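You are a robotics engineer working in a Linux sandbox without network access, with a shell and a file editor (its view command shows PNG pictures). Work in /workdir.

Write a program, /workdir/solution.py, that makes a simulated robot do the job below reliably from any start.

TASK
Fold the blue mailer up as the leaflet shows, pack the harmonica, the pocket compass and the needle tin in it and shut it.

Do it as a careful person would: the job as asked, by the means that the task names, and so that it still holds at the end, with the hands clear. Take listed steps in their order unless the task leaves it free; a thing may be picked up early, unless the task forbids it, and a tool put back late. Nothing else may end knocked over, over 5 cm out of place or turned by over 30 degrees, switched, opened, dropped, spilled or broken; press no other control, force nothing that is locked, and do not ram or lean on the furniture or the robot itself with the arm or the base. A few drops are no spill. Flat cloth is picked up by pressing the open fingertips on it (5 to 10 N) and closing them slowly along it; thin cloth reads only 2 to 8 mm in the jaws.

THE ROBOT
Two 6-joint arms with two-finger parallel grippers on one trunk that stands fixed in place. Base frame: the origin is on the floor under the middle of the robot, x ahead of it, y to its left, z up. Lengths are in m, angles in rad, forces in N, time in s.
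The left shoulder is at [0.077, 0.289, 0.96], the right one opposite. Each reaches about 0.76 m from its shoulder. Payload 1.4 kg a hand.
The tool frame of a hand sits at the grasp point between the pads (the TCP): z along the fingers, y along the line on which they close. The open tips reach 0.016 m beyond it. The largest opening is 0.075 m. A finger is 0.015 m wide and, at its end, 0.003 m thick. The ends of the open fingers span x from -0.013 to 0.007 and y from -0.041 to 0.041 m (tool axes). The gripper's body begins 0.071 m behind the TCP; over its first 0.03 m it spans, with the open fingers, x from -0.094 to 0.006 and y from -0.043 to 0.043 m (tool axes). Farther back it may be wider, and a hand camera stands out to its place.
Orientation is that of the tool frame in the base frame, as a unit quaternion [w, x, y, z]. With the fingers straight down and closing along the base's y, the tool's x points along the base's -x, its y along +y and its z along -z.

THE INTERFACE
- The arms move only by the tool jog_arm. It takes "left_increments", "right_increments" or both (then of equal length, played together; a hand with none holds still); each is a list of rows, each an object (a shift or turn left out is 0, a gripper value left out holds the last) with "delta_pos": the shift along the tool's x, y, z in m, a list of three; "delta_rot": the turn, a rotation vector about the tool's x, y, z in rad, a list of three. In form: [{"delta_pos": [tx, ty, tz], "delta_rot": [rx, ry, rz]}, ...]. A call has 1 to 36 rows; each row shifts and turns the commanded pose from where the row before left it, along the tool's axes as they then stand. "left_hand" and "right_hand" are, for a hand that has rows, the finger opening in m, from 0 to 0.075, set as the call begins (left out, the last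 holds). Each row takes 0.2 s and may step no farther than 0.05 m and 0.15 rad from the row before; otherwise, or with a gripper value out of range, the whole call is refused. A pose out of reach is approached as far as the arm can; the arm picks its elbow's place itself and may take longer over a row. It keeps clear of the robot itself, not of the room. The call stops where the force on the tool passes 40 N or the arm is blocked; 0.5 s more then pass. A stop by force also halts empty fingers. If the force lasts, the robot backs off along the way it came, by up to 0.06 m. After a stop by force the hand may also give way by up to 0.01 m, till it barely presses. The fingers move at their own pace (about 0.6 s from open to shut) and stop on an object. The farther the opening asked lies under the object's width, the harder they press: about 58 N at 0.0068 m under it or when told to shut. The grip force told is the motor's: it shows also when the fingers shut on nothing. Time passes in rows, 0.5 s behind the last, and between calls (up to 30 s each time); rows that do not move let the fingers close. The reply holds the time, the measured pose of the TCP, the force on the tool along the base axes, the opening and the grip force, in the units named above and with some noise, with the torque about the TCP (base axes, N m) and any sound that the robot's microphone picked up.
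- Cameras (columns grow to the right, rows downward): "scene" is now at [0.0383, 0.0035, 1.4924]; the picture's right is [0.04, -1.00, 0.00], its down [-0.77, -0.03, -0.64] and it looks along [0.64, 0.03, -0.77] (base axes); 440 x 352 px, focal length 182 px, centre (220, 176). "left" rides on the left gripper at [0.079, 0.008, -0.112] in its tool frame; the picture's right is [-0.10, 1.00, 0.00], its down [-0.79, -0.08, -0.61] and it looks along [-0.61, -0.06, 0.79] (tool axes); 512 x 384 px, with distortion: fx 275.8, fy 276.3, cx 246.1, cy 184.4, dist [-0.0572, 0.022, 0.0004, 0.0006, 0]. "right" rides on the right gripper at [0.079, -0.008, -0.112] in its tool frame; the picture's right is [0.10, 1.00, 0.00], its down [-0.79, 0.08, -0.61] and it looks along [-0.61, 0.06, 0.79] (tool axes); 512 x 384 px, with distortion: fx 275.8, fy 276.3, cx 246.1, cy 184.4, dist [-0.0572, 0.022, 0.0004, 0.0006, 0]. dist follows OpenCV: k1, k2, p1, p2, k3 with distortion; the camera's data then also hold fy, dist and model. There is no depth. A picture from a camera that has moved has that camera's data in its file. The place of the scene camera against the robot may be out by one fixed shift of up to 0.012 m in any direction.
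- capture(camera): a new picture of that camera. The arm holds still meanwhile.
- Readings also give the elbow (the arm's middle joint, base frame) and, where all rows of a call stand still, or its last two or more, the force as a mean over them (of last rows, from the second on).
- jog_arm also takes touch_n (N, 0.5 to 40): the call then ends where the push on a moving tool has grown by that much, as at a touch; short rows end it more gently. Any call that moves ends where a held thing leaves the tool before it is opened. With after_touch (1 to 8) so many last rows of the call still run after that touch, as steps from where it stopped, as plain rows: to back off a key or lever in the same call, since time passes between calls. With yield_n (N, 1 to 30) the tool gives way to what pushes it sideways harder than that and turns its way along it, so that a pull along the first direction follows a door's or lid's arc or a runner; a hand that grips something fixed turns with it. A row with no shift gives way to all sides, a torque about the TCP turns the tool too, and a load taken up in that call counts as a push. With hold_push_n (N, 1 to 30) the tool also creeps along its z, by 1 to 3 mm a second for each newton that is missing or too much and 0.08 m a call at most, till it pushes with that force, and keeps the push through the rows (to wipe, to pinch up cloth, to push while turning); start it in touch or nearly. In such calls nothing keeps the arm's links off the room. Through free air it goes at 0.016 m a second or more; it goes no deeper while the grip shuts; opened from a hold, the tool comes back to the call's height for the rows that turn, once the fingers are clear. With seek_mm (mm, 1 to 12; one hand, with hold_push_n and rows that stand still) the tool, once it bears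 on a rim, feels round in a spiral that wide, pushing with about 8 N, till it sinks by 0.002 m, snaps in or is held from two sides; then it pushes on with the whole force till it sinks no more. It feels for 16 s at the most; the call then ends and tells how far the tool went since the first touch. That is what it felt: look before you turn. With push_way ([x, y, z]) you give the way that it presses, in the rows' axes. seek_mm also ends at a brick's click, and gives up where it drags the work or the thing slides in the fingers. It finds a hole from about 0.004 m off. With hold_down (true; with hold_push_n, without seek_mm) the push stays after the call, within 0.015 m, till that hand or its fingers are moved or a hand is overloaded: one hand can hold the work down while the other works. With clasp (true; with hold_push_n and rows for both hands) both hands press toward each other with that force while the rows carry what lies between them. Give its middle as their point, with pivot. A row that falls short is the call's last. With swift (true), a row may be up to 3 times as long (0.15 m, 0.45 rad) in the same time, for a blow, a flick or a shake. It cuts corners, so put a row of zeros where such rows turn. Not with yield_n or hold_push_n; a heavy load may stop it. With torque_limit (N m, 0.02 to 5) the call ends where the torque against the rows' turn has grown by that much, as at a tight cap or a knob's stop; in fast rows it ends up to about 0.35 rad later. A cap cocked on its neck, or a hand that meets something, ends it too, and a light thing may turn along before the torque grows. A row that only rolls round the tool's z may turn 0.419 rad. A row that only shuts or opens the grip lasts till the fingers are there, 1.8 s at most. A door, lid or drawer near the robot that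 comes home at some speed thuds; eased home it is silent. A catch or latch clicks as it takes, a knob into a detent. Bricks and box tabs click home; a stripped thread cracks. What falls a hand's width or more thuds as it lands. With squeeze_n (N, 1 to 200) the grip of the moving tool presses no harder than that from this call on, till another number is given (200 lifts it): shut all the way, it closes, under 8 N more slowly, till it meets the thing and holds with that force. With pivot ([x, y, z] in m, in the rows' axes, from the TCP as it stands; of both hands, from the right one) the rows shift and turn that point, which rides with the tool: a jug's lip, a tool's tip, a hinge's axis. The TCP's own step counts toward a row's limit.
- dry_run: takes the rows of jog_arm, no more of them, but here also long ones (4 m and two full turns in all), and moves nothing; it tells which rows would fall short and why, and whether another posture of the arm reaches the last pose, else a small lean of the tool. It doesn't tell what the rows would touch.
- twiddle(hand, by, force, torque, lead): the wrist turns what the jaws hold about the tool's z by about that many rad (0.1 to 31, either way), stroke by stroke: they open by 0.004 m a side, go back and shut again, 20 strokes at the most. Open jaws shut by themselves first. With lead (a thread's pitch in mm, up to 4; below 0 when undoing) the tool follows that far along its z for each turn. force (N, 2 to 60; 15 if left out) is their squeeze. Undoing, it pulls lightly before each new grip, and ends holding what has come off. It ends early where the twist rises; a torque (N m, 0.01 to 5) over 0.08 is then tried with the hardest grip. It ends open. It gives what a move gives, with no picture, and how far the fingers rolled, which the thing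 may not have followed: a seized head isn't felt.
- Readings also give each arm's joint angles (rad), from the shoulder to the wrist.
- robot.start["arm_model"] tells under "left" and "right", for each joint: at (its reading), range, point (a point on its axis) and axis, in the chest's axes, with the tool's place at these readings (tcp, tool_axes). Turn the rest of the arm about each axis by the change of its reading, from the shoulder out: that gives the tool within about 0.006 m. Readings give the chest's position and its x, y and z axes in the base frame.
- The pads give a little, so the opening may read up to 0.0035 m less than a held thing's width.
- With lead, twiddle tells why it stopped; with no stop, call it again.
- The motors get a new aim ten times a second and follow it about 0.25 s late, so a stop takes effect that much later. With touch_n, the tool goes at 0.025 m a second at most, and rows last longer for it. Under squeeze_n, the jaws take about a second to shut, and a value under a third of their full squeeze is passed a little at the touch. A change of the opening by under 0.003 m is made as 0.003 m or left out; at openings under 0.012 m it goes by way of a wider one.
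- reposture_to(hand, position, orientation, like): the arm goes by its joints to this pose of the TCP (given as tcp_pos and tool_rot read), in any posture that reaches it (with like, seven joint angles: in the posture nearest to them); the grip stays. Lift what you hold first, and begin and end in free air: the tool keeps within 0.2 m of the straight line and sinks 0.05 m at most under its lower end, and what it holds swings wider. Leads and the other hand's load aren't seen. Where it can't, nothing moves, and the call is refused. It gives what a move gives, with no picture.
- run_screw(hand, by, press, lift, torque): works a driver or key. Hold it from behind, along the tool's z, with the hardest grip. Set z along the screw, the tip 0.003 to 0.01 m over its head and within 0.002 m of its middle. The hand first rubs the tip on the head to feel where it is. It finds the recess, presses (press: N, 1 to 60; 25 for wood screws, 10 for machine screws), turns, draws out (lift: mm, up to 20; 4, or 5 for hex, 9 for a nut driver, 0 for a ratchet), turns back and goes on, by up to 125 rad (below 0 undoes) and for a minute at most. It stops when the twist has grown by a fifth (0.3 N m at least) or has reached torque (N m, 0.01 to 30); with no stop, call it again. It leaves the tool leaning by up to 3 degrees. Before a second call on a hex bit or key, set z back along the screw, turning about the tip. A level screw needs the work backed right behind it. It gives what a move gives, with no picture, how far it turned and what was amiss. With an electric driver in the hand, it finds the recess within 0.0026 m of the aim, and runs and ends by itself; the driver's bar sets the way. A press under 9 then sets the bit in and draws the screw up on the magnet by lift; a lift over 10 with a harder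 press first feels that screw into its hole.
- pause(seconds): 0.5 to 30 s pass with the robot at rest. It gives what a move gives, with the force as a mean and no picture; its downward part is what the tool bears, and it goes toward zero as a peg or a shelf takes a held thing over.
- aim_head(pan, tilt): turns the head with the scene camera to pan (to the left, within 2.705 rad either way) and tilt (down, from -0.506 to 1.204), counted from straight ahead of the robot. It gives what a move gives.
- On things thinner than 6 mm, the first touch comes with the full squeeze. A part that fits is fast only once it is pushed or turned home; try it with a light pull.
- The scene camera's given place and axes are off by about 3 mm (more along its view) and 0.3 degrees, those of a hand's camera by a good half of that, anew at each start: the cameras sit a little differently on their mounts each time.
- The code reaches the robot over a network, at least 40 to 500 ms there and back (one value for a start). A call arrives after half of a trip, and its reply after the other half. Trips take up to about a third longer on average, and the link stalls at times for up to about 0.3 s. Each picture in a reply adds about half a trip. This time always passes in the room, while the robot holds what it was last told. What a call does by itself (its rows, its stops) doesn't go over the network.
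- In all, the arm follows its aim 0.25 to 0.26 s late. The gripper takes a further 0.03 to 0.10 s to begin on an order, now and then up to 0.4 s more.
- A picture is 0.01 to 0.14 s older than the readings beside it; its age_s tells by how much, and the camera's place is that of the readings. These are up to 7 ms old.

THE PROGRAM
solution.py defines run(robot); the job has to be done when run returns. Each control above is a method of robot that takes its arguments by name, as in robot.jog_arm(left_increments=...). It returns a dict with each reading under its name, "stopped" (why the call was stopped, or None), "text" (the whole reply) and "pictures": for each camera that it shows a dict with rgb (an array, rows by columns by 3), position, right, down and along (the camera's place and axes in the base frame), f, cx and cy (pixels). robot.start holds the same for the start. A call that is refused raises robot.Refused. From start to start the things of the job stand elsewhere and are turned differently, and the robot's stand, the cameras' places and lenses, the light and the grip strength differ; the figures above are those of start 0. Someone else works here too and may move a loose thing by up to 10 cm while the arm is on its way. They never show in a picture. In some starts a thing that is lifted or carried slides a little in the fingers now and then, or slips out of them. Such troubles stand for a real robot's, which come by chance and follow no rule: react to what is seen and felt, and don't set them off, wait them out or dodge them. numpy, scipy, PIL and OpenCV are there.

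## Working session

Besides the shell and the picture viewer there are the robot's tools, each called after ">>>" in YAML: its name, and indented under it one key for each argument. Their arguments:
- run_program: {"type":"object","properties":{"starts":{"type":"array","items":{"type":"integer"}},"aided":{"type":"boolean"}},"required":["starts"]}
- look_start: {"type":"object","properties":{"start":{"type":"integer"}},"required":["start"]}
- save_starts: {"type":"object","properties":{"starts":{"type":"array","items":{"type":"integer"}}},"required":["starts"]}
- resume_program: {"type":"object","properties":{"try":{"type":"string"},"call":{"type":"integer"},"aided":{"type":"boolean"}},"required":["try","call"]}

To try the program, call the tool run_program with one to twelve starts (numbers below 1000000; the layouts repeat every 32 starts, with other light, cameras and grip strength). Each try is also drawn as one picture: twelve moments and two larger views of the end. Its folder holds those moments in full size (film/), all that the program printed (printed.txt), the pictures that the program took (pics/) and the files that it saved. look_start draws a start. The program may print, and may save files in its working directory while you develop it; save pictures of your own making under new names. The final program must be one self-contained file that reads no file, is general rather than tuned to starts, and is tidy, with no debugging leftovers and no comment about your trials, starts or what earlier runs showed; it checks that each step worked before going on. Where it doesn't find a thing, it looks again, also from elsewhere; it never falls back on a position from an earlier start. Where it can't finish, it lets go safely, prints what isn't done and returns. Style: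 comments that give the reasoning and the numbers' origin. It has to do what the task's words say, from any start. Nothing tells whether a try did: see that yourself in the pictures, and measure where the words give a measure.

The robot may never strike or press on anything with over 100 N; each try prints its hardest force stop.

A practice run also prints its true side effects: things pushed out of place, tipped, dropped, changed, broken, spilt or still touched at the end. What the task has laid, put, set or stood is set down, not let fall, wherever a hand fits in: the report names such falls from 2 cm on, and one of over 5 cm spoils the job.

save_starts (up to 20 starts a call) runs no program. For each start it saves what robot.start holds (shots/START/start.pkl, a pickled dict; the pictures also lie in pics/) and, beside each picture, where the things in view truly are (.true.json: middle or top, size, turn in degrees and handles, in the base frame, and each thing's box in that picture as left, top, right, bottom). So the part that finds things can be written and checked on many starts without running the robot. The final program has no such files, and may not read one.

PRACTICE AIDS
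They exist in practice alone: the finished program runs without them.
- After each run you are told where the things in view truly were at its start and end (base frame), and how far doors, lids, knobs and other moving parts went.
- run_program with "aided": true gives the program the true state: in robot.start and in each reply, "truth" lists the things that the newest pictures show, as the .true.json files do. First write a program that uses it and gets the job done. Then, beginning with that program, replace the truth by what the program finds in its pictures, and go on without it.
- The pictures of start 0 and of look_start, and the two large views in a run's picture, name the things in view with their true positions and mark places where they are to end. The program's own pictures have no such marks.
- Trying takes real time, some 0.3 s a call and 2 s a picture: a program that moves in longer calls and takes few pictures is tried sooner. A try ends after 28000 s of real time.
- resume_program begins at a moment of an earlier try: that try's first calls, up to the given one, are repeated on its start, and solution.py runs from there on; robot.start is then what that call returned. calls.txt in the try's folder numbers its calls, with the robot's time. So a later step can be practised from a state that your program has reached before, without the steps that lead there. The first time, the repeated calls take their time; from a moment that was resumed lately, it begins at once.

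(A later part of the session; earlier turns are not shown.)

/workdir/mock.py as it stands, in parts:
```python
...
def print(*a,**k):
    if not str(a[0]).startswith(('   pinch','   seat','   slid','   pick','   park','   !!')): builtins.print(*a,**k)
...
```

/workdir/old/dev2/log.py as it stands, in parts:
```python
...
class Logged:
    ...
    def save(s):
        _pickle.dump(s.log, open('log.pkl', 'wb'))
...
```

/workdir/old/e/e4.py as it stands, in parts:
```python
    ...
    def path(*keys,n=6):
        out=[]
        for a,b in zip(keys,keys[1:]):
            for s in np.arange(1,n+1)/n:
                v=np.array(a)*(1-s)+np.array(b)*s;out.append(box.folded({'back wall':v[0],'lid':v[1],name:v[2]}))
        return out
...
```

```bash
cd /workdir; grep -n "def roll_in" -A75 dev/*.py | cut -d- -f3- | head -130; sed -n 1,60p dev/q_job.py; sed -n 195,260p dev/q_job.py
```

```text
dev/p_fold.py:338:    def roll_in(self, arm):
        """One finger sweeps the side over its ears and down inside, until the jaws have it double between them.
        Returns whether its tab has then clicked into the floor."""
        body, side, gap, pitch = self.body, arm.side, 50, 48
        tip, (outer, _, inner) = (4, -side * gap / 2, 15), side_of(arm.hand)

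        def station(v, w, lean, force, slope):
            normal, along = (self.box.way((0, side * np.sin(a * DEG), -np.cos(a * DEG))) for a in (slope, slope - 90))
            return self.box.point((26, side * v, w)), self.hand(arm, lean, pitch), force * normal, [normal, along]

        def hover():
            pos, rot = station(*keys[0])[:2]
            return pos + self.box.way((0, 0.04 * side, 0.01)), rot

        # The keys (v, w, lean, force, slope of the card) first raise the straight side about its foot, pushing 108 mm
        # up it. Then they follow the inner wall as it swings in about the wall's top.
        keys = [(88.3 + 108 * np.cos(a * DEG), 108 * np.sin(a * DEG), 52, 1.5 * min(1, (a - 30) / 40), a - 180)
                for a in range(30, 91, 5)]
        path = np.array([(88, 108, 52, 3, -90), (70, 102, 50, 3, -68), (55, 91, 45, 3, -45), (47, 78, 34, 3, -22),
                         (44.7, 66, 25, 3, 0), (42, 50, 15, 3, 20), (42, 33, 6, 3, 35)])
        if self.box.folds[inner] > 35:   # rolled before and sprung open: the other finger raises the outer wall
            path[:2] = (108, 80, 52, 0, -90), (80, 85, 50, 2, -68)
            keys = [path[0]]
        keys += list(np.linspace(path[:-1], path[1:], 5, axis=1)[:, 1:].reshape(-1, 5))
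        self.approach(arm, hover, tip, gap * MM, loose=[outer])
        if self.box.folds[outer] < 20:
            raise Trouble('the %s side has not come up' % arm.hand)
        box, stations, body.heard = self.box, [station(*key) for key in keys], ''
        body.follow(Way(arm, tip).to(*stations[0][:2], speed=0.01))
        body.settle(arm, within=2 * MM, rounds=2)
        self.steer(Finger(arm, tip, (9, 2.5)), stations + stations[-1:] * 4)
        tip, rot = (4, 0, 15), self.hand(arm, 0, pitch)
        body.follow(Way(arm, tip).to(box.point((28, side * 72, 28)), rot, push=-2 * UP, rows=3), openings={arm: 0.036})
        body.follow(Way(arm, tip).to(box.point((32, side * 82, 22)), push=-1 * UP, rows=3), openings={arm: 0.022})
        self.box = box.folded(dict.fromkeys(side_of(arm.hand), 90))
        clicked = any(self.seat(arm, pitch, *grip) for grip in ((8, 0.3), (5, 0.5), (12, 0.3), (8, 0)))
        self.let_go(arm, back=0.09)
        return clicked

    def seat(self, arm, pitch, squeeze, twist):
        """The tab only finds its slot while the inner wall lies against the ears. A hard squeeze takes it there, a
        light one (N) and a twist (N m) keep it there, and the palm between the fingers presses it home from the top."""
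        body, box, side, tip, palm = self.body, self.box, arm.side, (4, 0, 15), (6, 0, -71)
        torque = box.way((side * twist, 0, 0))
        body.follow(Way(arm, tip).to(box.point((32, side * 85, 23)), self.hand(arm, 0, pitch), push=NO_PUSH, rows=3))
        body.rest(arm, rows=3, opening=0, squeeze_n=FULL_SQUEEZE)
        body.rest(arm, rows=3, opening=0, squeeze_n=squeeze)
        body.follow(Way(arm, palm).to(box.point((-28, side * 84, 66)), self.hand(arm, -2, pitch),
                                      push=np.r_[-10 * UP, torque], speed=0.004))
        body.rest(arm)
        body.follow(Way(arm, palm).to(push=np.r_[-19 * UP, torque], rows=3))
        body.rest(arm, rows=3)
        body.rest(arm, rows=2, opening=0.016, squeeze_n=FULL_SQUEEZE)
        return 'click' in body.heard

    def bend_tuck(self, arm):
        """Bend the pinched tuck flap forward as far as the wrist can follow; 4 N keep the mailer from tipping. Where
        it comes to rest, the cameras see it edge-on, so the check is that it has stayed in the jaws all the way."""
        chain, bent = (LID, TUCK), (-10, TUCK_BEND)
        start = [self.box.folds[name] for name in chain]
        self.carry(arm, self.box.sweep(chain, start, (-7, TUCK_REST), bent, step=3), weight=4)
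        if arm.gap < 0.001 or np.linalg.norm(arm.lag()[3:]) > 15 * DEG:
            raise Trouble('the tuck flap has not gone with the hand')
        self.robot.pause(seconds=5)
        self.carry(arm, self.box.sweep(chain, bent, (-3, TUCK_REST), step=3), weight=2)

    def close_lid(self, arm):
        """Straddle the corner between lid and tuck flap: the front finger pushes the flap down, the jaws carry the
        corner as a wedge into the mailer, and the rear finger presses the lid home. The flap passes the front wall
        from 107 degrees on, and at 115 it meets the wings. Bent beyond 130 it would no longer press on that wall,
        which is what holds the lid."""
        body, v, tuck, corner = self.body, 8 * arm.side, 120, PANELS[TUCK].hinge[0]

        def hand(pitch):
            return rot_z(self.box.yaw) @ rot_y(-pitch) @ rot_x(-20 * arm.side) @ rot_z(-90 * arm.side) @ DOWN



# ========================================================================================================== the job

class Job(Folder):
    """The steps of the leaflet. Each one ends with a check, and can be run again from what a failed try has left."""

    def __init__(self, robot):
        super().__init__(robot)
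        self.again = False   # whether the present step has failed before

    def fold_of(self, name):
        self.measure([name], doubt=45)
        return self.box.folds[name]

    def check(self, name, least):
        if self.fold_of(name) < least:
            raise Trouble('the %s stands at %.0f degrees only' % (name, self.box.folds[name]))

    def strayed(self):
        """Whether the mailer has left the place where both hands reach into it."""
        away = self.box.state()[:3] - self.lengthwise
        return np.linalg.norm(away[:2]) > 0.03 or abs(away[2]) > 10

    def start_flap(self, holder, spot, panel, name, edge, moment):
        """Get a flat flap off the table, pressing harder on its edge with each try. At 9 degrees, the gap under its
        edge takes a fingertip."""
        if self.box.folds[name] > 9:
            return
        self.hold(holder, spot, panel)
        for end_on in (12, 13, 14, 15):
            self.lift(self.body.other(holder), name, edge, moment, end_on)
            if self.fold_of(name) > 9:
                self.unhold(holder)
                return
        raise Trouble('the %s does not come off the table' % name)

    def start_front(self):
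        """Raise the front wall so far that the shut fingers get under it later, while the floor is easy to hold."""
        left, right = self.arms
        self.start_flap(left, (-5, 25), 'floor', FRONT, (-114.3, 25), 0.24)
        if self.box.folds[FRONT] <= 21:
            self.hold(left, (15, 25), force=18, brace=2)
            self.tilt_up(right, FRONT, (-105, 25), 50)
            self.check(FRONT, 21)
            self.unhold(left)

    def fold_back(self):
        """The back wall has no free edge: it comes up by the tuck flap and the lid, and is then pushed from behind."""
        left, right = self.arms
        if self.box.folds[BACK] < 20:
            self.start_flap(right, (165, 0), LID, TUCK, (271.2, 0), 0.2)
        self.hold(right, (-20, 0), force=19, brace=0, lean=42)
        if self.box.folds[BACK] < 20:
            self.raise_lid(left)
        self.push_wall(left, BACK, 0, 148, 35, 10)
        self.unhold(right)
        self.check(BACK, 72)

    def fold_front(self):
                ('folding the tuck flap', [LID], self.fold_tuck),
                ('shutting the lid', [LID], self.shut)]

    def withdraw(self):
        """Stop pushing, put down what is carried, let go of the card and take both hands away. A hand that is down
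        among the walls opens only a little."""
        for arm in self.arms:
            arm.relax()
        self.body.rest(*self.arms, rows=3)
        if self.grip and self.holds(self.grip[1], self.grip[0]):
            self.put_away(self.box.cloud()[:, :2])
        self.grip = None
        for arm in self.arms:
            arm.load, height = NO_LOAD, arm.pose()[0][2] - TABLE
            if height < 0.2:
                with contextlib.suppress(Trouble):
                    self.let_go(arm, WIDE_OPEN if height > 0.11 else min(WIDE_OPEN, arm.gap + 0.016))
        self.aside(*self.arms)

    def insist(self, creases, step, *args):
        """Run a step; where it fails in any way, withdraw, look at the mailer afresh and run it again, six times in
        all. Returns None, or what went wrong the last time."""
        failure = None
        for _ in range(6):
            self.again = failure is not None
            try:
                if self.again and self.table:
                    self.measure(creases, doubt=45, shift=0.05)
                step(*args)
                return None
            except Exception as error:   # whatever it was, the hands must not stay on the work
                failure = error
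            for _ in range(2):
                    self.withdraw()
                    break
        return failure


def run(robot):
    job = Job(robot)
    steps = job.steps()
    for index, (task, *step) in enumerate(steps):
        failure = job.insist(*step)
        if failure is not None:
            print('Gave up on %s: %s.' % (task, failure))
            print('Not done: %s.' % ', '.join(later[0] for later in steps[index:]))
            return
    print('The mailer is folded, packed and shut.')
```

```bash
cd /workdir; head -3 runs/091_start166/calls.txt | cut -c1-300; grep -n -v "jog_arm\|dry_run" runs/091_start166/calls.txt | cut -c1-100 | sed -n '1,400p' | awk '{print $1,$2,$3,$4,$5}' | tail -120 | paste - - - | column -t | cut -c1-200; ls runs/091_start166; grep -n "def measure" -A45 dev/*.py | cut -d- -f3-; grep -n "def check" -A22 dev/*.py | cut -d- -f3-
```

```text
1 2.4 s jog_arm
2 4.2 s jog_arm
3 5.5 s aim_head
calls.txt
film
film.png
pics
printed.txt
solution.py
dev/m_work.py:208:    def measure(self, loose=(), doubt=24, shift=5 * MM):
        """Fit the mailer anew to pictures by all three cameras. Loose creases may be far from where they are
        expected, other bent ones a few degrees. Where much wood shows in the mailer's place, search farther.
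        Returns the views."""
        views, prior = [self.look(arm) for arm in self.eyes], self.box
        flat = {name for name in CREASES if prior.point(PANELS[name].outline, name)[:, 2].max() < TABLE + 0.001}
        creases = {name: 6 if prior.folds[name] > 10 else 3 for name in set(CREASES) - self.fast - flat}
        doubts = doubts_of(shift, shift / (2.5 * MM), {**creases, **dict.fromkeys(loose, doubt)})
        self.box = refine(scan(prior, views, doubts), views, doubts, prior)
        wood, covered = sum(view.misfit(self.box) for view in views)
        if wood > (0.2 if FRONT in self.fast else 0.1) * covered and shift < 0.05:   # packed things look like wood
            self.box = prior
            return self.measure(loose, doubt, shift=0.05)
        return views
dev/log.py:36:def checkpoint(job, name):
    import io
    f = io.BytesIO(); _P(f).dump(job)
    n = job.body.robot.n
    open('state_%s.txt' % name, 'w').write('%d %s' % (n, _b64.b64encode(_zlib.compress(f.getvalue())).decode()))
    note('== checkpoint', name, 't', job.body.robot.last.get('t'))
def keep(name,obj):
    import io
    f=io.BytesIO();_P(f).dump(obj);open(name+'.pk','wb').write(f.getvalue())
def load(path):
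    import io
    u=_U(io.BytesIO(open(path,'rb').read()));u.robot=None;return u.load()
def _gs(s):
    d={k:v for k,v in s.__dict__.items() if k not in('blueness','cardness','tints')};d['rgb']=cv2.imencode('.png',s.rgb)[1];d['hidden']=cv2.imencode('.png',s.hidden)[1];return d
def _ss(s,d):
    s.__dict__.update(d);s.rgb=cv2.imdecode(d['rgb'],1)
    if 'hidden' in d: s.hidden=cv2.imdecode(d['hidden'],0)
View.__getstate__=_gs;View.__setstate__=_ss
def run(robot):
    import io
    if RESUME:
        raw, tries = robot, []
        for entry in RESUME:

dev/q_job.py:16:    def check(self, name, least):
        if self.fold_of(name) < least:
            raise Trouble('the %s stands at %.0f degrees only' % (name, self.box.folds[name]))

    def strayed(self):
        """Whether the mailer has left the place where both hands reach into it."""
        away = self.box.state()[:3] - self.lengthwise
        return np.linalg.norm(away[:2]) > 0.03 or abs(away[2]) > 10

    def start_flap(self, holder, spot, panel, name, edge, moment):
        """Get a flat flap off the table, pressing harder on its edge with each try. At 9 degrees, the gap under its
        edge takes a fingertip."""
        if self.box.folds[name] > 9:
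            return
        self.hold(holder, spot, panel)
        for end_on in (12, 13, 14, 15):
            self.lift(self.body.other(holder), name, edge, moment, end_on)
            if self.fold_of(name) > 9:
                self.unhold(holder)
                return
        raise Trouble('the %s does not come off the table' % name)

    def start_front(self):

dev/q_job.py:87:    def check_front_ear(self, arm):
        """Once in, a front ear has only card behind it and can't be measured. But where it has stayed out, the hand
        over the front wall sees 300 px or more of it against the wood."""
        name, views = arm.hand + ' front ear', self.hover(arm, *self.front_grip(arm))
        cover = {fold: sum(view.cover(self.box.folded({name: fold})) for view in views)
                 for fold in (84, *range(-75, 0, 5))}
        if max(cover.values()) > cover[84] + 100:
            self.box = self.box.folded({name: max(cover, key=cover.get)})
            raise Trouble('the %s has stayed out' % name)

    def fold_side(self, arm):
        """Roll a side over its ears. The other hand holds its own back ear, or its own side once that is rolled.
        A side that stands square by itself at the start of a further try has latched unheard."""
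        holder, outer = self.body.other(arm), arm.hand + ' outer wall'
        second = holder.hand + ' outer wall' in self.fast
        standing = all(abs(self.box.folds[name] - 90) < 15 for name in side_of(arm.hand))
        if self.again and self.box.folds[outer] < 25:   # ears that stick out by 20 degrees keep the side down
            for side in [arm] if second else [arm, holder]:
                self.fold_ears(side)
        elif self.again and not second and self.strayed():   # an ear is too limp to steer the mailer by
            self.pinch(holder, FRONT, *self.front_grip(holder))
            self.move_to(holder, self.lengthwise)
            self.let_go(holder)bash: column: command not found
```

```bash
cd /workdir; for s in 166 186; do ls runs/091_start$s/pics | grep scene.png | sed 's/_scene.png//' | sort -n | tr '\n' ' '; echo; done; cat runs/091_start166/pics/922_scene.json | head -c 900; echo; grep -n "heard" dev/*.py; python3 - <<'E'
import glob,re,os
from PIL import Image, ImageDraw
for s in (166,186):
    fs=sorted(glob.glob(f'/workdir/runs/091_start{s}/pics/*_scene.png'),key=lambda f:int(os.path.basename(f).split('_')[0]))
    fs=fs[-48:]
    W=Image.new('RGB',(8*240,6*190))
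    for i,f in enumerate(fs):
        im=Image.open(f).convert('RGB').crop((120,110,330,276)).resize((240,190))
        ImageDraw.Draw(im).text((2,2),os.path.basename(f).split('_')[0],fill=(255,255,0))
        W.paste(im,((i%8)*240,(i//8)*190))
    W.save(f'/tmp/m{s}.png')
E
```

```text
000 005 161 168 175 182 189 195 202 208 215 221 228 239 257 265 275 294 302 311 331 339 350 389 423 430 440 473 480 502 543 577 583 633 639 661 701 737 743 791 797 815 821 855 866 922 928 951 969 980 1052 1058 1076 1084 1090 1164 1170 1190 1207 1216 1222 1296 1302 1324 1342 1353 1358 1428 1434 1453 1471 1480 
000 005 205 211 218 224 231 237 244 250 257 266 284 292 303 322 330 340 357 365 375 417 449 456 466 499 506 526 566 602 608 657 663 686 725 760 766 816 821 837 872 883 938 944 961 967 977 983 1053 1059 1083 1099 1109 1115 1189 1195 1217 1233 1244 1250 1328 1333 1356 1373 1384 1390 1468 1474 1491 1500 1505 
{"position": [0.0265, 0.0001, 1.4791], "right": [0.0013, -1.0, 0.0], "down": [-0.867, -0.0012, -0.4983], "along": [0.4983, 0.0007, -0.867], "f": 178.6, "cx": 220.0, "cy": 176.0, "age_s": 0.039}
dev/b_arm.py:210:        self.heard = ''
dev/b_arm.py:223:        self.heard += ' '.join(re.findall(r'heard: .*', reply['text']))
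dev/p_fold.py:365:        box, stations, body.heard = self.box, [station(*key) for key in keys], ''
dev/p_fold.py:391:        return 'click' in body.heard
dev/q_job.py:99:        A side that stands square by itself at the start of a further try has latched unheard."""
dev/x_util.py:63:    if r or 'heard' in t: note('   >>',caller(),(r or '')[:90],*re.findall(r'heard: .*',t))
```

View /tmp/m166.png

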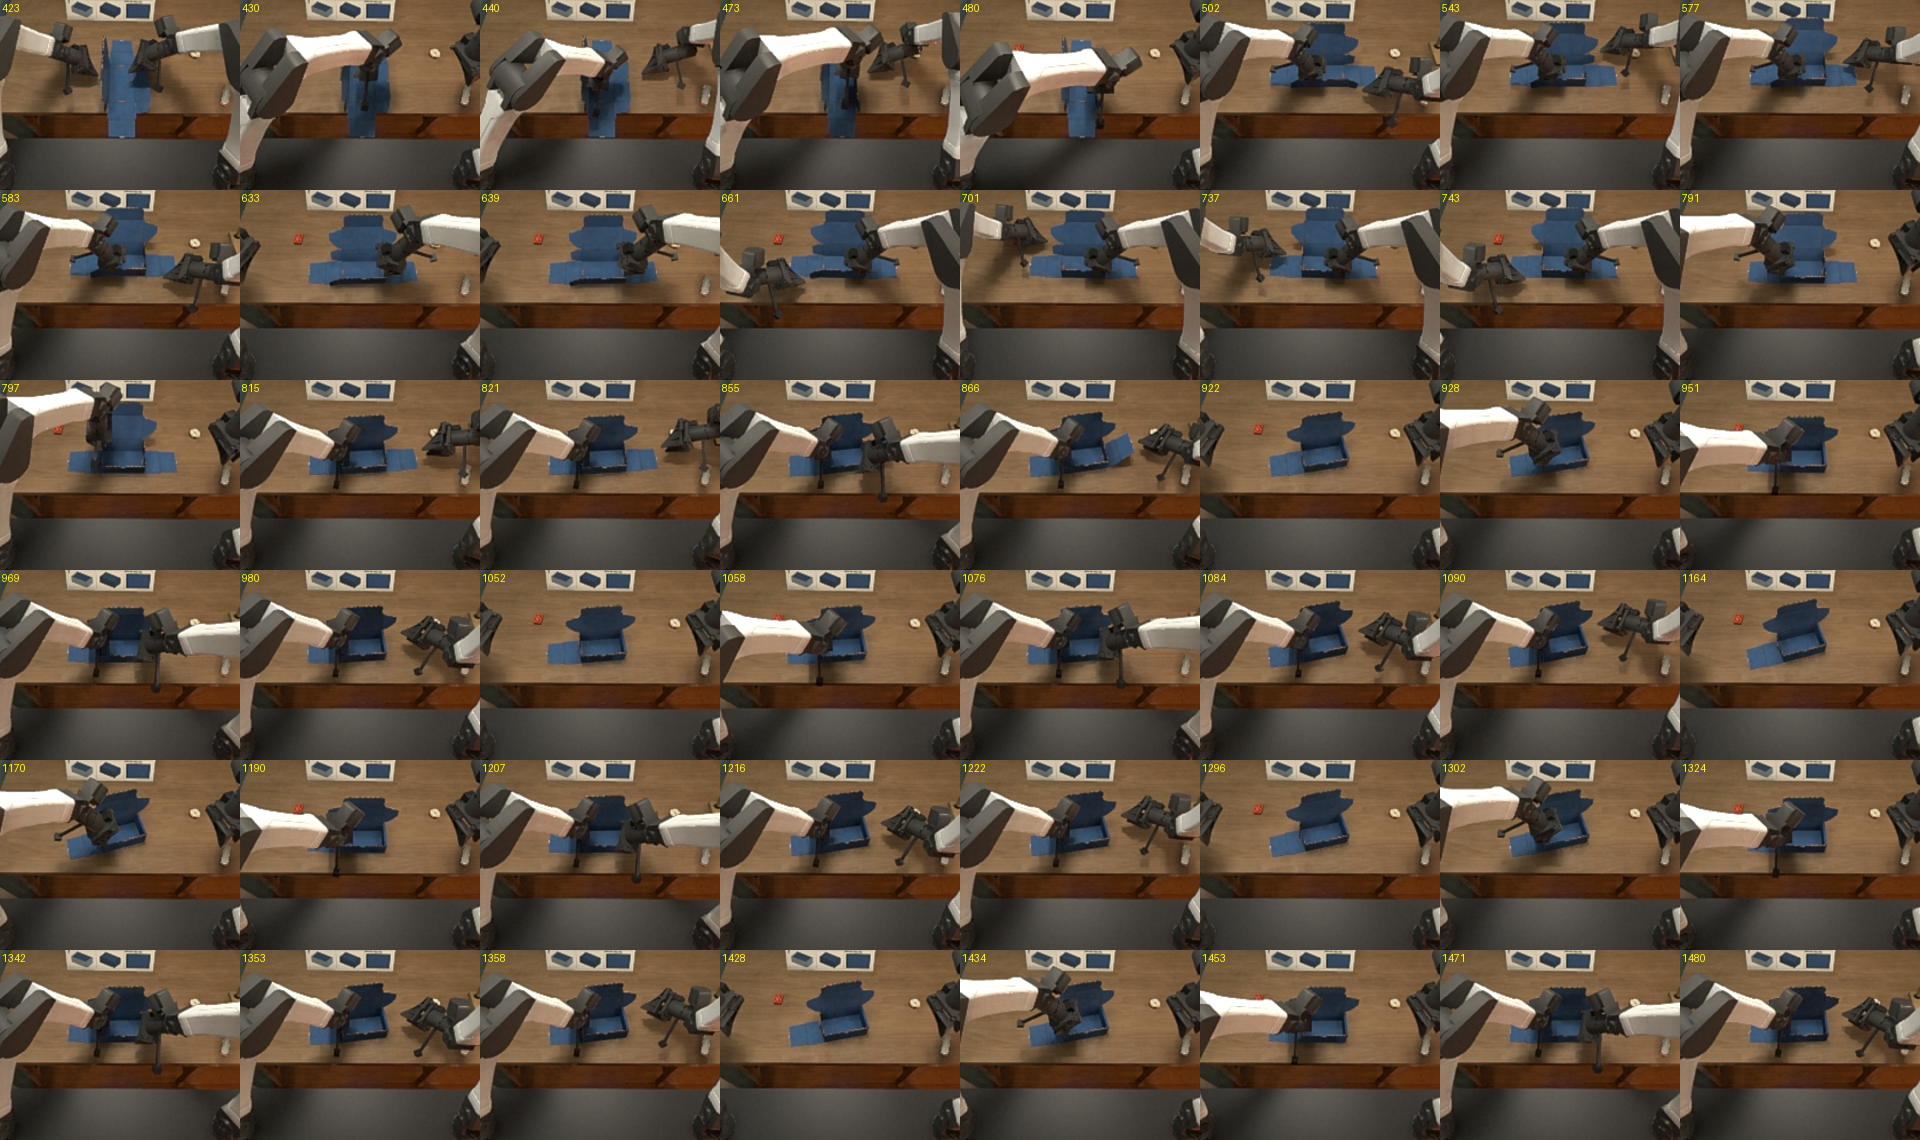

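View /tmp/m186.png

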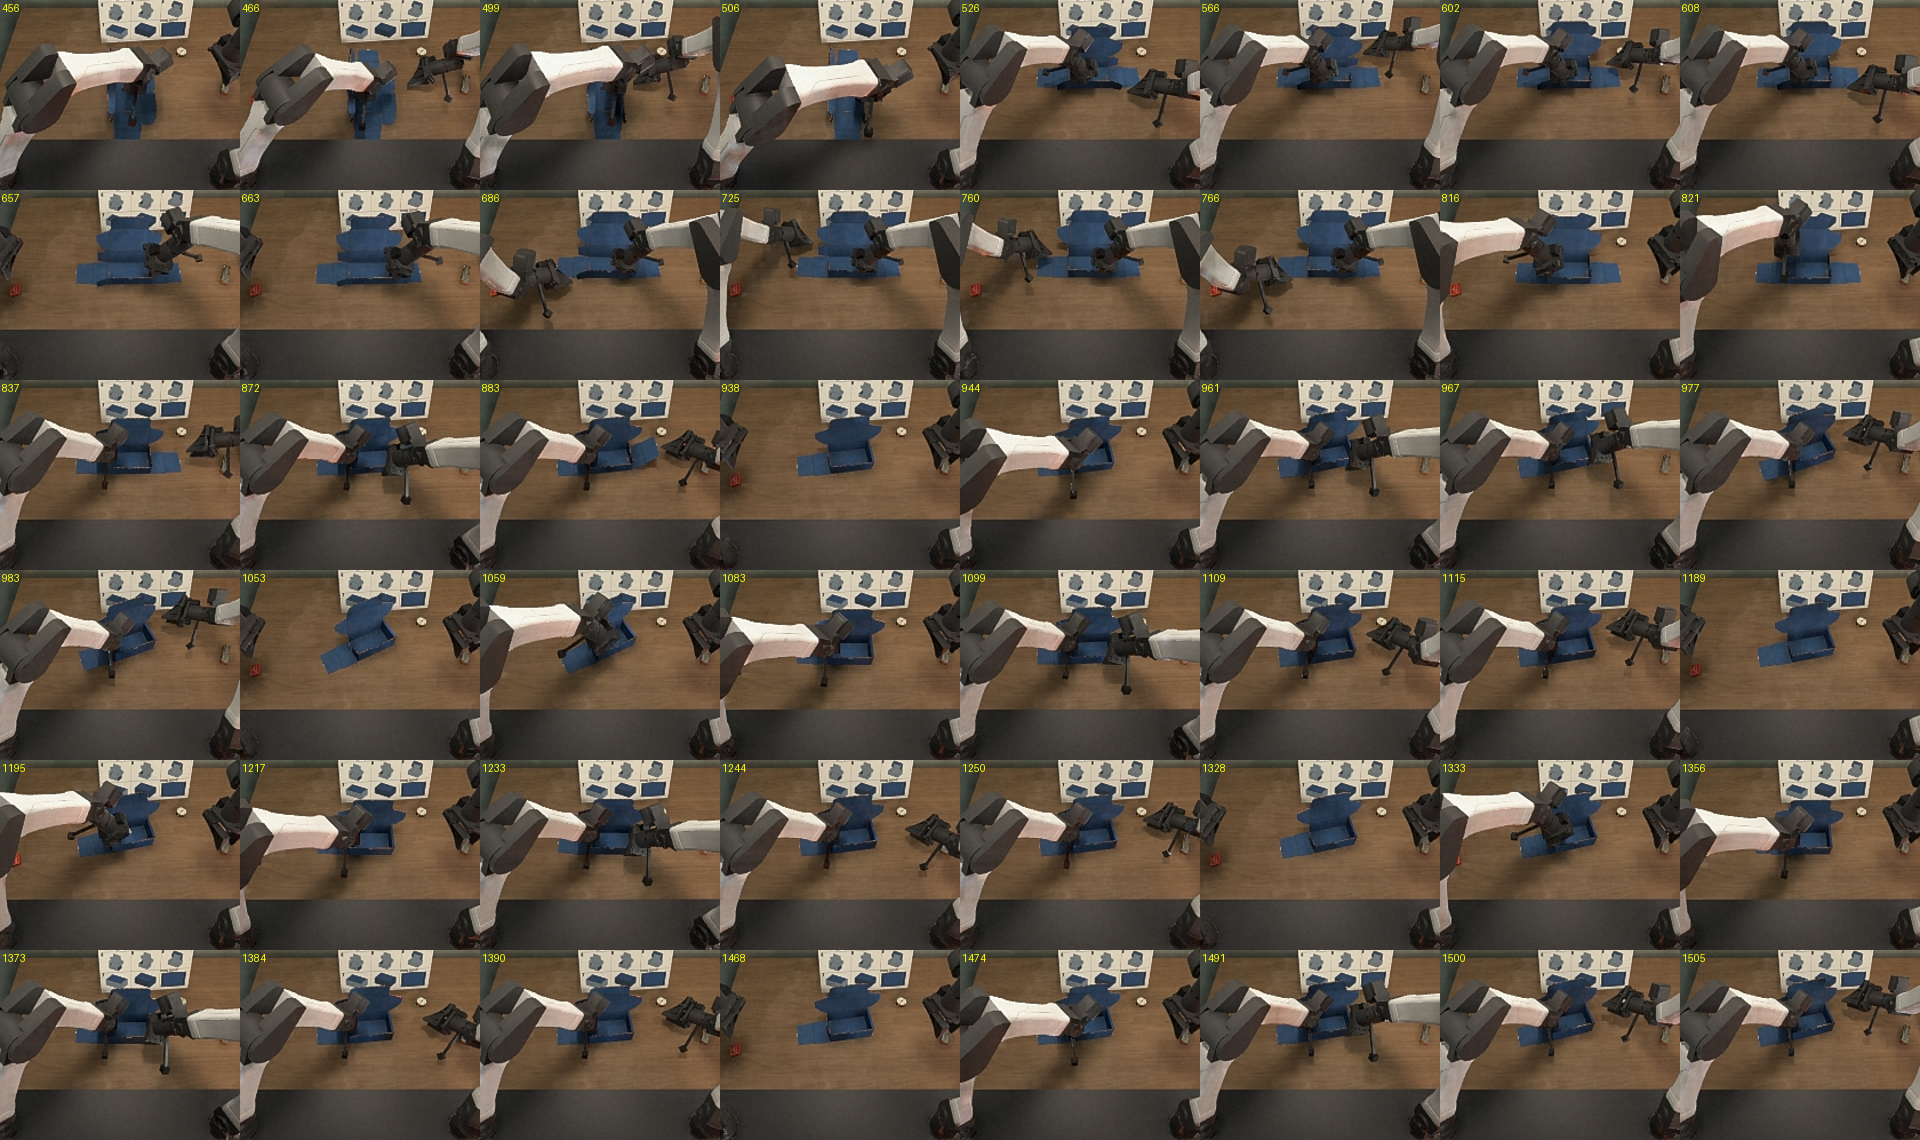

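```bash
cd /workdir; python3 - <<'E'
def show(s,a,b):
    L=[l.split() for l in open(f'runs/091_start{s}/calls.txt')]
    print(s,a,' '.join('%s:%.1f'%(L[i][3][:3],float(L[i][1])-float(L[i-1][1])) for i in range(a,b)));print()
show(166,866,923);show(166,980,1053);show(186,883,939)
import glob,os
for s in (160,163):
    n=sorted(int(os.path.basename(f).split('_')[0]) for f in glob.glob(f'runs/091_start{s}/pics/*_scene.png'))
    print(s,[x for x in n if 750<x<1100])
    for a,b in zip(n,n[1:]):
        if 780<a<950 and b-a>36: show(s,a,b+1)
E
sed -n 205,330p dev/b_arm.py; grep -n "def let_go" -A22 dev/*.py | cut -d- -f3-
```

```text
166 866 jog:1.0 jog:1.0 jog:1.8 jog:1.0 jog:1.4 rep:0.8 jog:1.2 jog:1.0 jog:1.2 jog:1.5 jog:1.0 jog:1.2 jog:1.7 jog:4.0 jog:2.7 cap:0.0 cap:0.2 cap:0.1 jog:3.8 jog:0.8 jog:1.0 cap:0.1 cap:0.1 cap:0.1 jog:1.7 jog:0.8 jog:1.0 jog:1.8 jog:0.8 jog:1.0 jog:0.9 jog:1.4 jog:1.4 jog:1.7 jog:0.8 jog:1.0 jog:1.0 jog:1.0 jog:1.0 jog:1.2 jog:1.4 jog:5.8 jog:0.8 jog:1.1 cap:0.1 cap:0.1 cap:0.2 jog:1.6 jog:0.8 jog:1.0 jog:1.0 jog:1.7 jog:0.7 jog:1.0 jog:1.0 jog:1.3 jog:1.4

166 980 jog:1.2 jog:1.2 jog:1.4 jog:0.8 jog:1.2 jog:1.2 jog:1.2 jog:1.2 jog:1.2 jog:1.2 jog:1.9 jog:0.8 jog:1.2 jog:1.2 jog:1.1 jog:1.0 jog:1.0 jog:1.8 jog:1.2 jog:1.2 jog:1.4 jog:1.2 jog:1.1 jog:1.2 jog:1.6 jog:1.0 jog:1.0 jog:1.4 jog:3.1 jog:2.9 cap:0.0 cap:0.2 cap:0.1 jog:3.7 jog:0.8 jog:1.0 cap:0.1 cap:0.1 cap:0.1 jog:1.7 jog:0.8 jog:1.0 jog:1.1 jog:1.8 jog:0.8 jog:1.0 jog:1.0 jog:1.0 jog:1.2 jog:0.8 jog:1.2 jog:2.8 jog:0.8 jog:1.0 cap:0.1 cap:0.1 cap:0.2 jog:1.8 jog:0.8 jog:4.8 jog:3.0 jog:0.8 cap:0.1 cap:0.1 cap:0.2 jog:1.6 jog:0.8 jog:1.0 cap:0.1 cap:0.1 cap:0.2 jog:2.2 jog:0.8

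186 883 jog:1.0 jog:2.4 rep:0.9 jog:1.2 jog:1.1 jog:1.3 jog:1.5 jog:1.0 jog:1.3 jog:1.7 jog:4.7 jog:2.9 cap:0.1 cap:0.3 cap:0.2 jog:4.2 jog:0.8 jog:1.1 cap:0.2 cap:0.2 cap:0.2 jog:1.8 jog:0.9 jog:1.1 jog:1.2 jog:1.9 jog:0.9 jog:1.0 jog:0.9 jog:1.5 jog:0.8 jog:1.3 jog:2.7 jog:0.9 jog:1.1 cap:0.1 cap:0.2 cap:0.3 jog:1.5 jog:0.9 jog:1.1 cap:0.2 cap:0.2 cap:0.3 jog:2.2 jog:0.8 jog:1.1 jog:4.9 jog:4.1 jog:0.9 jog:1.1 cap:0.2 cap:0.2 cap:0.3 jog:1.7 jog:1.0

160 [767, 773, 822, 827, 845, 879, 889, 895, 941, 948, 970, 1005, 1049, 1054, 1096]
160 895 jog:1.0 jog:1.3 jog:1.4 cap:0.1 cap:0.2 cap:0.2 jog:3.8 jog:2.7 jog:0.8 jog:1.1 cap:0.1 cap:0.2 cap:0.2 jog:1.5 jog:0.8 jog:1.0 jog:1.0 jog:1.7 jog:0.8 jog:1.0 jog:1.1 jog:1.3 jog:1.5 jog:1.0 jog:0.8 jog:1.1 jog:1.0 jog:1.1 jog:1.2 jog:3.0 jog:0.9 jog:1.0 cap:0.1 cap:0.2 cap:0.2 jog:2.3 jog:0.9 jog:1.0 jog:1.0 jog:1.7 jog:0.8 jog:1.0 jog:1.1 jog:1.6 jog:2.0 jog:0.8 jog:1.1

163 [768, 774, 791, 827, 838, 844, 888, 895, 913, 948, 992, 997, 1035, 1074]
163 844 jog:1.2 jog:1.5 cap:0.1 cap:0.2 cap:0.2 jog:3.4 jog:1.4 jog:0.9 jog:1.0 cap:0.2 cap:0.1 cap:0.2 jog:1.6 jog:0.8 jog:1.0 jog:1.9 jog:0.8 jog:1.0 jog:1.1 jog:1.4 jog:1.6 jog:0.9 jog:1.0 jog:1.2 jog:2.7 jog:0.8 jog:1.1 cap:0.1 cap:0.2 cap:0.1 jog:2.4 jog:0.8 jog:1.0 jog:1.0 jog:1.7 jog:0.8 jog:1.0 jog:1.1 jog:1.6 jog:1.8 jog:0.9 jog:1.0 jog:1.0 jog:1.3 jog:1.0

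163 948 jog:1.2 jog:1.5 cap:0.1 cap:0.1 cap:0.2 jog:5.3 jog:3.1 cap:0.1 cap:0.2 cap:0.1 jog:3.3 jog:0.9 jog:1.0 jog:1.0 cap:0.2 jog:3.3 jog:0.9 jog:1.0 jog:1.0 jog:1.1 jog:1.0 jog:1.7 jog:0.8 jog:2.6 jog:1.4 jog:0.9 jog:1.0 cap:0.1 jog:6.6 jog:1.7 jog:0.8 jog:1.1 jog:1.0 jog:1.0 jog:1.1 jog:2.2 jog:0.8 jog:1.5 jog:1.2 jog:2.9 jog:5.2 jog:0.9 jog:1.0 cap:0.1 jog:4.1

    ROWS = 36   # the most that jog_arm takes in a call

    def __init__(self, robot):
        self.robot = robot
        self.left, self.right = self.arms = Arm(robot.start, 'left'), Arm(robot.start, 'right')
        self.heard = ''

    def other(self, arm):
        return self.right if arm is self.left else self.left

    def send(self, rows, openings=None, **options):
        """One call of jog_arm. Returns why it was stopped, or None."""
        args = {arm.hand + '_increments': its_rows for arm, its_rows in rows.items()}
        for arm, opening in (openings or {}).items():
            args[arm.hand + '_hand'] = arm.opening = float(opening)
        reply = self.robot.jog_arm(**args, **options)
        for arm in self.arms:
            arm.read(reply)
        self.heard += ' '.join(re.findall(r'heard: .*', reply['text']))
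        if 'out of reach' in reply['text']:
            for arm in rows:
                self.reset(arm, reply)
            raise Trouble('an arm could not follow its path')
        if reply['stopped']:
            for arm in self.arms:
                arm.anchor()
        return reply['stopped']

    def reset(self, arm, reply):
        """After a row has fallen short, the commanded pose is unknown: set it to the measured one."""
        with contextlib.suppress(self.robot.Refused):
            self.robot.reposture_to(hand=arm.hand, position=reply[arm.hand + '_tcp_pos'],
                                    orientation=reply[arm.hand + '_tool_rot'], like=reply[arm.hand + '_joint angles'])
        arm.anchor()

    def follow(self, *ways, openings=None, **options):
        """Play the ways together. One stop may be a mere jolt in the force reading: both arms then take up their
        aims again. A second one means that something is in the way."""
        count, first, jolts = max(len(way.steps) for way in ways), 0, 0
        while first < count:
            rows = {way.arm: [] for way in ways}
            for i in range(first, min(first + self.ROWS, count)):
                for way in ways:
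                    rows[way.arm].append(way.arm.step(*way.steps[min(i, len(way.steps) - 1)]))
                if room_between(self.left.balls(), self.right.balls()) < 0:
                    raise Trouble('the hands would meet')
            stopped = self.send(rows, openings, **options)
            if not stopped:
                first, openings = first + self.ROWS, None
                continue
            # Card that shifts between the jaws is told as lost, too; that only counts for a thing that is carried.
            jolts += 1 if 'held thing' not in stopped else 2 if any(len(way.arm.load) for way in ways) else 0.3
            if jolts > 1:
                for arm in self.arms:
                    arm.relax()
                raise Trouble(stopped)
            row = re.search(r'row (\d+)', stopped)
            first = min(count - 1, first + max(0, int(row.group(1)) - 2 if row else 0))
            for way in ways:
                way.arm.q_aim, way.arm.push, way.arm.tip = way.steps[min(first, len(way.steps) - 1)]
            self.send({arm: [arm.row() for _ in range(5)] for arm in self.arms})

    def rest(self, *arms, rows=1, opening=None, **options):
        ways = [Way(arm, arm.tip / MM).stay(rows) for arm in arms]
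        self.follow(*ways, openings=None if opening is None else dict.fromkeys(arms, opening), **options)

    def settle(self, *arms, within, rounds=4):
        """In free air: nudge each joint across its friction until the hand is where it was aimed."""
        self.rest(*arms)
        for _ in range(rounds):
            before = {arm: arm.q for arm in arms
                      if np.linalg.norm(arm.lag()[:3]) >= within or np.linalg.norm(arm.lag()[3:]) >= 1.2 * DEG}
            if not before:
                break
            for arm in before:
                arm.cross_friction(within)
            self.rest(*before, rows=2)
            for arm, q in before.items():
                arm.learn(q)
dev/m_work.py:126:    def let_go(self, arm, opening=0.03, back=0.06):
        """Open the fingers and draw back along them."""
        self.ease(arm)
        self.body.rest(arm, rows=2, opening=opening, squeeze_n=FULL_SQUEEZE)
        way = Way(arm)
        self.body.follow(way.by(-back * way.rot[:, 2], speed=0.015))

    def hand(self, arm, lean=0.0, pitch=0.0):
        """A hand's orientation, square to the mailer: its wrist leans to its own side and pitches toward the robot."""
        return rot_z((self.box.yaw + 45) % 90 - 45) @ rot_x(-lean * arm.side) @ rot_y(-pitch) @ DOWN

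    @staticmethod
    def bearing(arm, point):
        """Direction (degrees) and distance of a point from the arm's foot."""
        away = point[:2] - arm.chain.point[0, :2]
        return np.arctan2(away[1], away[0]) / DEG, np.linalg.norm(away)

    def outreach(self, arm, point):
        """Fingers down with the camera toward the arm's foot, pitched as far as the arm's model needs to get there."""
        yaw, distance = self.bearing(arm, point)
        return rot_z(yaw) @ rot_y(-np.interp(distance, (0.40, 0.63, 0.72), (5, 42, 60))) @ DOWN

    def look(self, arm=None):
```

```bash
cd /workdir; grep -n "def cover" -A14 dev/*.py | cut -d- -f3-; grep -n "def misfit" -A12 dev/*.py | cut -d- -f3-; grep -n "def scan" -A32 dev/*.py | cut -d- -f3-; grep -n "def look" -A22 dev/m_work.py; grep -n "class View" -A22 dev/*.py | cut -d- -f3-; cat t_e.py; ls runs/090_start135 | tr '\n' ' '; grep -n "SIDE_REST" dev/*.py
```

```text
dev/d_see.py:122:    def cover(self, mailer):
        """How much more card than wood the mailer would cover, in a hand camera's pixels; the head's count fourfold."""
        return cv2.sumElems(self.cardness * self.shadow(mailer))[0] * (1 if self.camera.arm else 4)

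    def misfit(self, mailer):
        """Of the pixels that the mailer would cover, how many show wood, and how many there are."""
        covered = (self.shadow(mailer) > 0) & (self.hidden == 0)
        return np.array([(self.blueness[covered] < -0.1).sum(), covered.sum()])


def rim_points():
    """Points every 4 mm along the edges of all panels: panel, place, way along the edge, way outward."""
    rows = []
    for index, panel in enumerate(PANELS.values()):
        for a, b in zip(panel.outline, np.roll(panel.outline, -1, axis=0)):
dev/d_see.py:126:    def misfit(self, mailer):
        """Of the pixels that the mailer would cover, how many show wood, and how many there are."""
        covered = (self.shadow(mailer) > 0) & (self.hidden == 0)
        return np.array([(self.blueness[covered] < -0.1).sum(), covered.sum()])


def rim_points():
    """Points every 4 mm along the edges of all panels: panel, place, way along the edge, way outward."""
    rows = []
    for index, panel in enumerate(PANELS.values()):
        for a, b in zip(panel.outline, np.roll(panel.outline, -1, axis=0)):
            length, along = np.linalg.norm(b - a), unit(b - a)
            outward = cross(along, UP)
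dev/d_see.py:269:def scan(prior, views, doubts):
    """The rough match that refine needs to start from: try each doubtful number in turn, in ever finer steps, for the
    mailer that covers the most card and the least wood. A shift by one doubt has to gain 150 px."""
    def score(state):
        mailer = Mailer.of(state)
        return sum(view.cover(mailer) for view in views) - 150 * (((state - prior.state()) / doubts) ** 2).sum()

    state = prior.state()
    widths = doubts / np.r_[3 * MM, 3 * MM, 1.2, [3.0] * len(CREASES)]   # in units of what refine can make up
    best = score(state)
    for step, count in ((0.5, 4), (0.33, 2), (0.33, 5), (0.17, 2), (0.08, 2)):
        for index in np.argsort(-widths):
            if widths[index] * step < 0.3:
                break
            around = state
            for k in (*range(-count, 0), *range(1, count + 1)):
                shifted = around + k * step * doubts * (np.arange(len(doubts)) == index)
                gain = score(shifted)
                if gain > best:
                    best, state = gain, shifted
    return Mailer.of(state)


def search_flat(view, middle, half, yaws):
    """The flat blank's best match in a view laid onto the table, and the share of it that is seen blue there."""
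    step, size = 5 * MM, 56   # the pattern reaches 280 mm from the floor's middle, as far as the tuck flap
    blue = view.from_above(np.clip(view.blueness / 0.2, -1, 1), middle, half + size * step, step, TABLE + 2 * MM)
    best = None
    for yaw in yaws:
        shape = np.zeros((2 * size + 1,) * 2, np.uint8)
        for panel in PANELS.values():
            corners = (panel.outline * MM @ rot_z(yaw).T)[:, 1::-1] / step + size
            cv2.fillPoly(shape, [np.round(corners * 8).astype(np.int32)], 1, shift=3)
148:    def look(self, arm=None):
149-        camera = self.eyes[arm]
150-        return View(camera, self.robot.capture(camera=camera.name)['pictures'][camera.name], self.arms)
151-
152:    def look_from(self, arm, pos, rot):
153-        self.travel(arm, np.array(pos), rot, opening=WIDE_OPEN)
154-        self.body.settle(arm, within=3 * MM, rounds=1)
155-        return self.look(arm)
156-
157:    def look_over(self, arm):
158-        """The first of these views bends the wrist nearly to its limit, so each is taken as nearly as it can be."""
159-        views = []
160-        for x, y, z, yaw, pitch in self.OVERVIEW:
161-            pos, rot = np.array([x, y * arm.side, z]), rot_z(yaw * arm.side) @ rot_y(-pitch) @ DOWN
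162-            views.append(self.look_from(arm, *arm.pose(arm.chain.posture(pos, rot, margin=1.5 * DEG)[0])))
163-        self.aside(arm)
164-        return views
165-
166-    def find_blank(self):
167-        """Look for the flat blank with the head, straight ahead and then to either side. Returns the view."""
168-        self.aside(*self.arms)
169-        for pan in (0.0, 0.35, -0.35):
170-            self.robot.aim_head(pan=pan, tilt=1.05)
171-            view = self.look()
172-            box, share = search_flat(view, (0.43, 0.6 * pan), 0.3, np.arange(-180, 180, 4))
173-            if share >= 0.6:
174-                self.box = refine(box, [view], doubts_of(0.02, 5), box, (8, 6, 4), slack=0)
175-                return view
176-        raise Trouble('no flat blue blank is in sight')
177-
178-    def survey(self):
179-        """Find the flat blank and calibrate the arms and the cameras on its outline. Returns the hands' views."""
dev/d_see.py:32:class View:
    """A picture with its camera's pose, and the pixels that the robot itself covers in it."""

    def __init__(self, camera, picture, arms):
        self.camera = camera
        self.rgb = np.asarray(picture['rgb'])
        self.size = np.array(self.rgb.shape[1::-1])
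        self.focal = np.array([picture['f'], picture.get('fy', picture['f'])])
        self.centre = np.array([picture['cx'], picture['cy']])
        self.dist = picture.get('dist', np.zeros(5))
        self.told = self.told_pose(picture)
        if camera.arm:
            rot = self.told[1] @ camera.mount[1].T
            self.q = camera.arm.angles(self.told[0] - rot @ camera.mount[0], rot, camera.arm.q)
        self.slack = np.zeros(6)        # play in the joints, different in each picture
        self.marks = self.miss = None   # where the mailer's outline was found, and how far the model is from that
        self.place()
        self.hidden = np.zeros(self.size[::-1], np.uint8)
        for arm in arms:
            self.hide(arm)

    @staticmethod
    def told_pose(picture):
exec(open('mock.py').read().split("if __name__")[0])
for p in sys.argv[1:]:
    for dx,dy,dyaw in ((0.02,0.005,12),(0.035,0.01,22),(-0.02,0,-12)):
        J=loadstate(p);ROBOT=J.robot=J.body.robot=Mock();ROBOT.job=J;J.withdraw()
        x,y,_=J.lengthwise;J.box=J.box.moved(x+dx,y+dy,dyaw).folded(dict(zip(side_of('right'),SIDE_REST)));J.again=True
        try: J.fold_side(J.right);r='ok'
        except Trouble as e: r=str(e)
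        builtins.print(p[5:17],dyaw,r,[(k,round(v)) for (k,w),v in STAT.items() if v<LIM[k.split()[0]]-8 and 'limit' not in k]);STAT.clear()
    for dx,dy,dyaw in ((0,0.015,7),(0.01,-0.015,-7),(-0.02,0,7),(-0.02,0,-7)):
        J=loadstate(p.replace('left_ears','lay_out'));x,y,yaw=J.crosswise;J.box=J.box.moved(x+dx,y+dy,yaw+dyaw)
        import contextlib,io
        with contextlib.redirect_stdout(io.StringIO()) as o: ok=dry(J,last='right_ears')
        builtins.print('   crosswise',dx,dy,dyaw,ok,'' if ok else o.getvalue()[-200:])
b1265.pk b1302.pk b1339.pk calls.txt f0095.pk film film.png log.txt m0178.pk m0184.pk m0191.pk m0197.pk m0204.pk m0210.pk m0217.pk m0223.pk m0230.pk m0241.pk m0259.pk m0267.pk m0278.pk m0296.pk m0304.pk m0313.pk m0329.pk m0337.pk m0348.pk m0385.pk m0417.pk m0424.pk m0435.pk m0467.pk m0474.pk m0497.pk m0534.pk m0568.pk m0574.pk m0622.pk m0627.pk m0649.pk m0688.pk m0723.pk m0729.pk m0774.pk m0780.pk m0796.pk m0830.pk m0840.pk m0915.pk m0927.pk m0933.pk m0950.pk m0960.pk m0965.pk m1033.pk m1045.pk m1051.pk m1068.pk m1078.pk m1084.pk m1121.pk m1128.pk m1148.pk m1180.pk m1224.pk m1229.pk m1269.pk m1306.pk m1345.pk m1359.pk m1397.pk m1407.pk m1422.pk m1459.pk m1468.pk m1483.pk m1498.pk m1504.pk m1515.pk m1559.pk m1565.pk m1575.pk notes.txt pics printed.txt s0101.pk s0122.pk s0126.pk s0148.pk s0154.pk s0172.pk s1232.pk s1273.pk s1311.pk solution.py state_compass.txt state_fold_back.txt state_fold_front.txt state_harmonica.txt state_lay_out.txt state_left_ears.txt state_left_side.txt state_left_wing.txt state_right_ears.txt state_right_side.txt state_right_wing.txt state_shut.txt state_start_front.txt state_take_stock.txt state_tin.txt state_tuck.txt dev/p_fold.py:148:SIDE_REST = 52, 41, 72   # so a rolled side's three creases, bent by 90, 75 and 125,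 spring back to these if unlatched
dev/q_job.py:123:            self.box = self.box.folded(dict(zip(side_of(arm.hand), SIDE_REST)))
```

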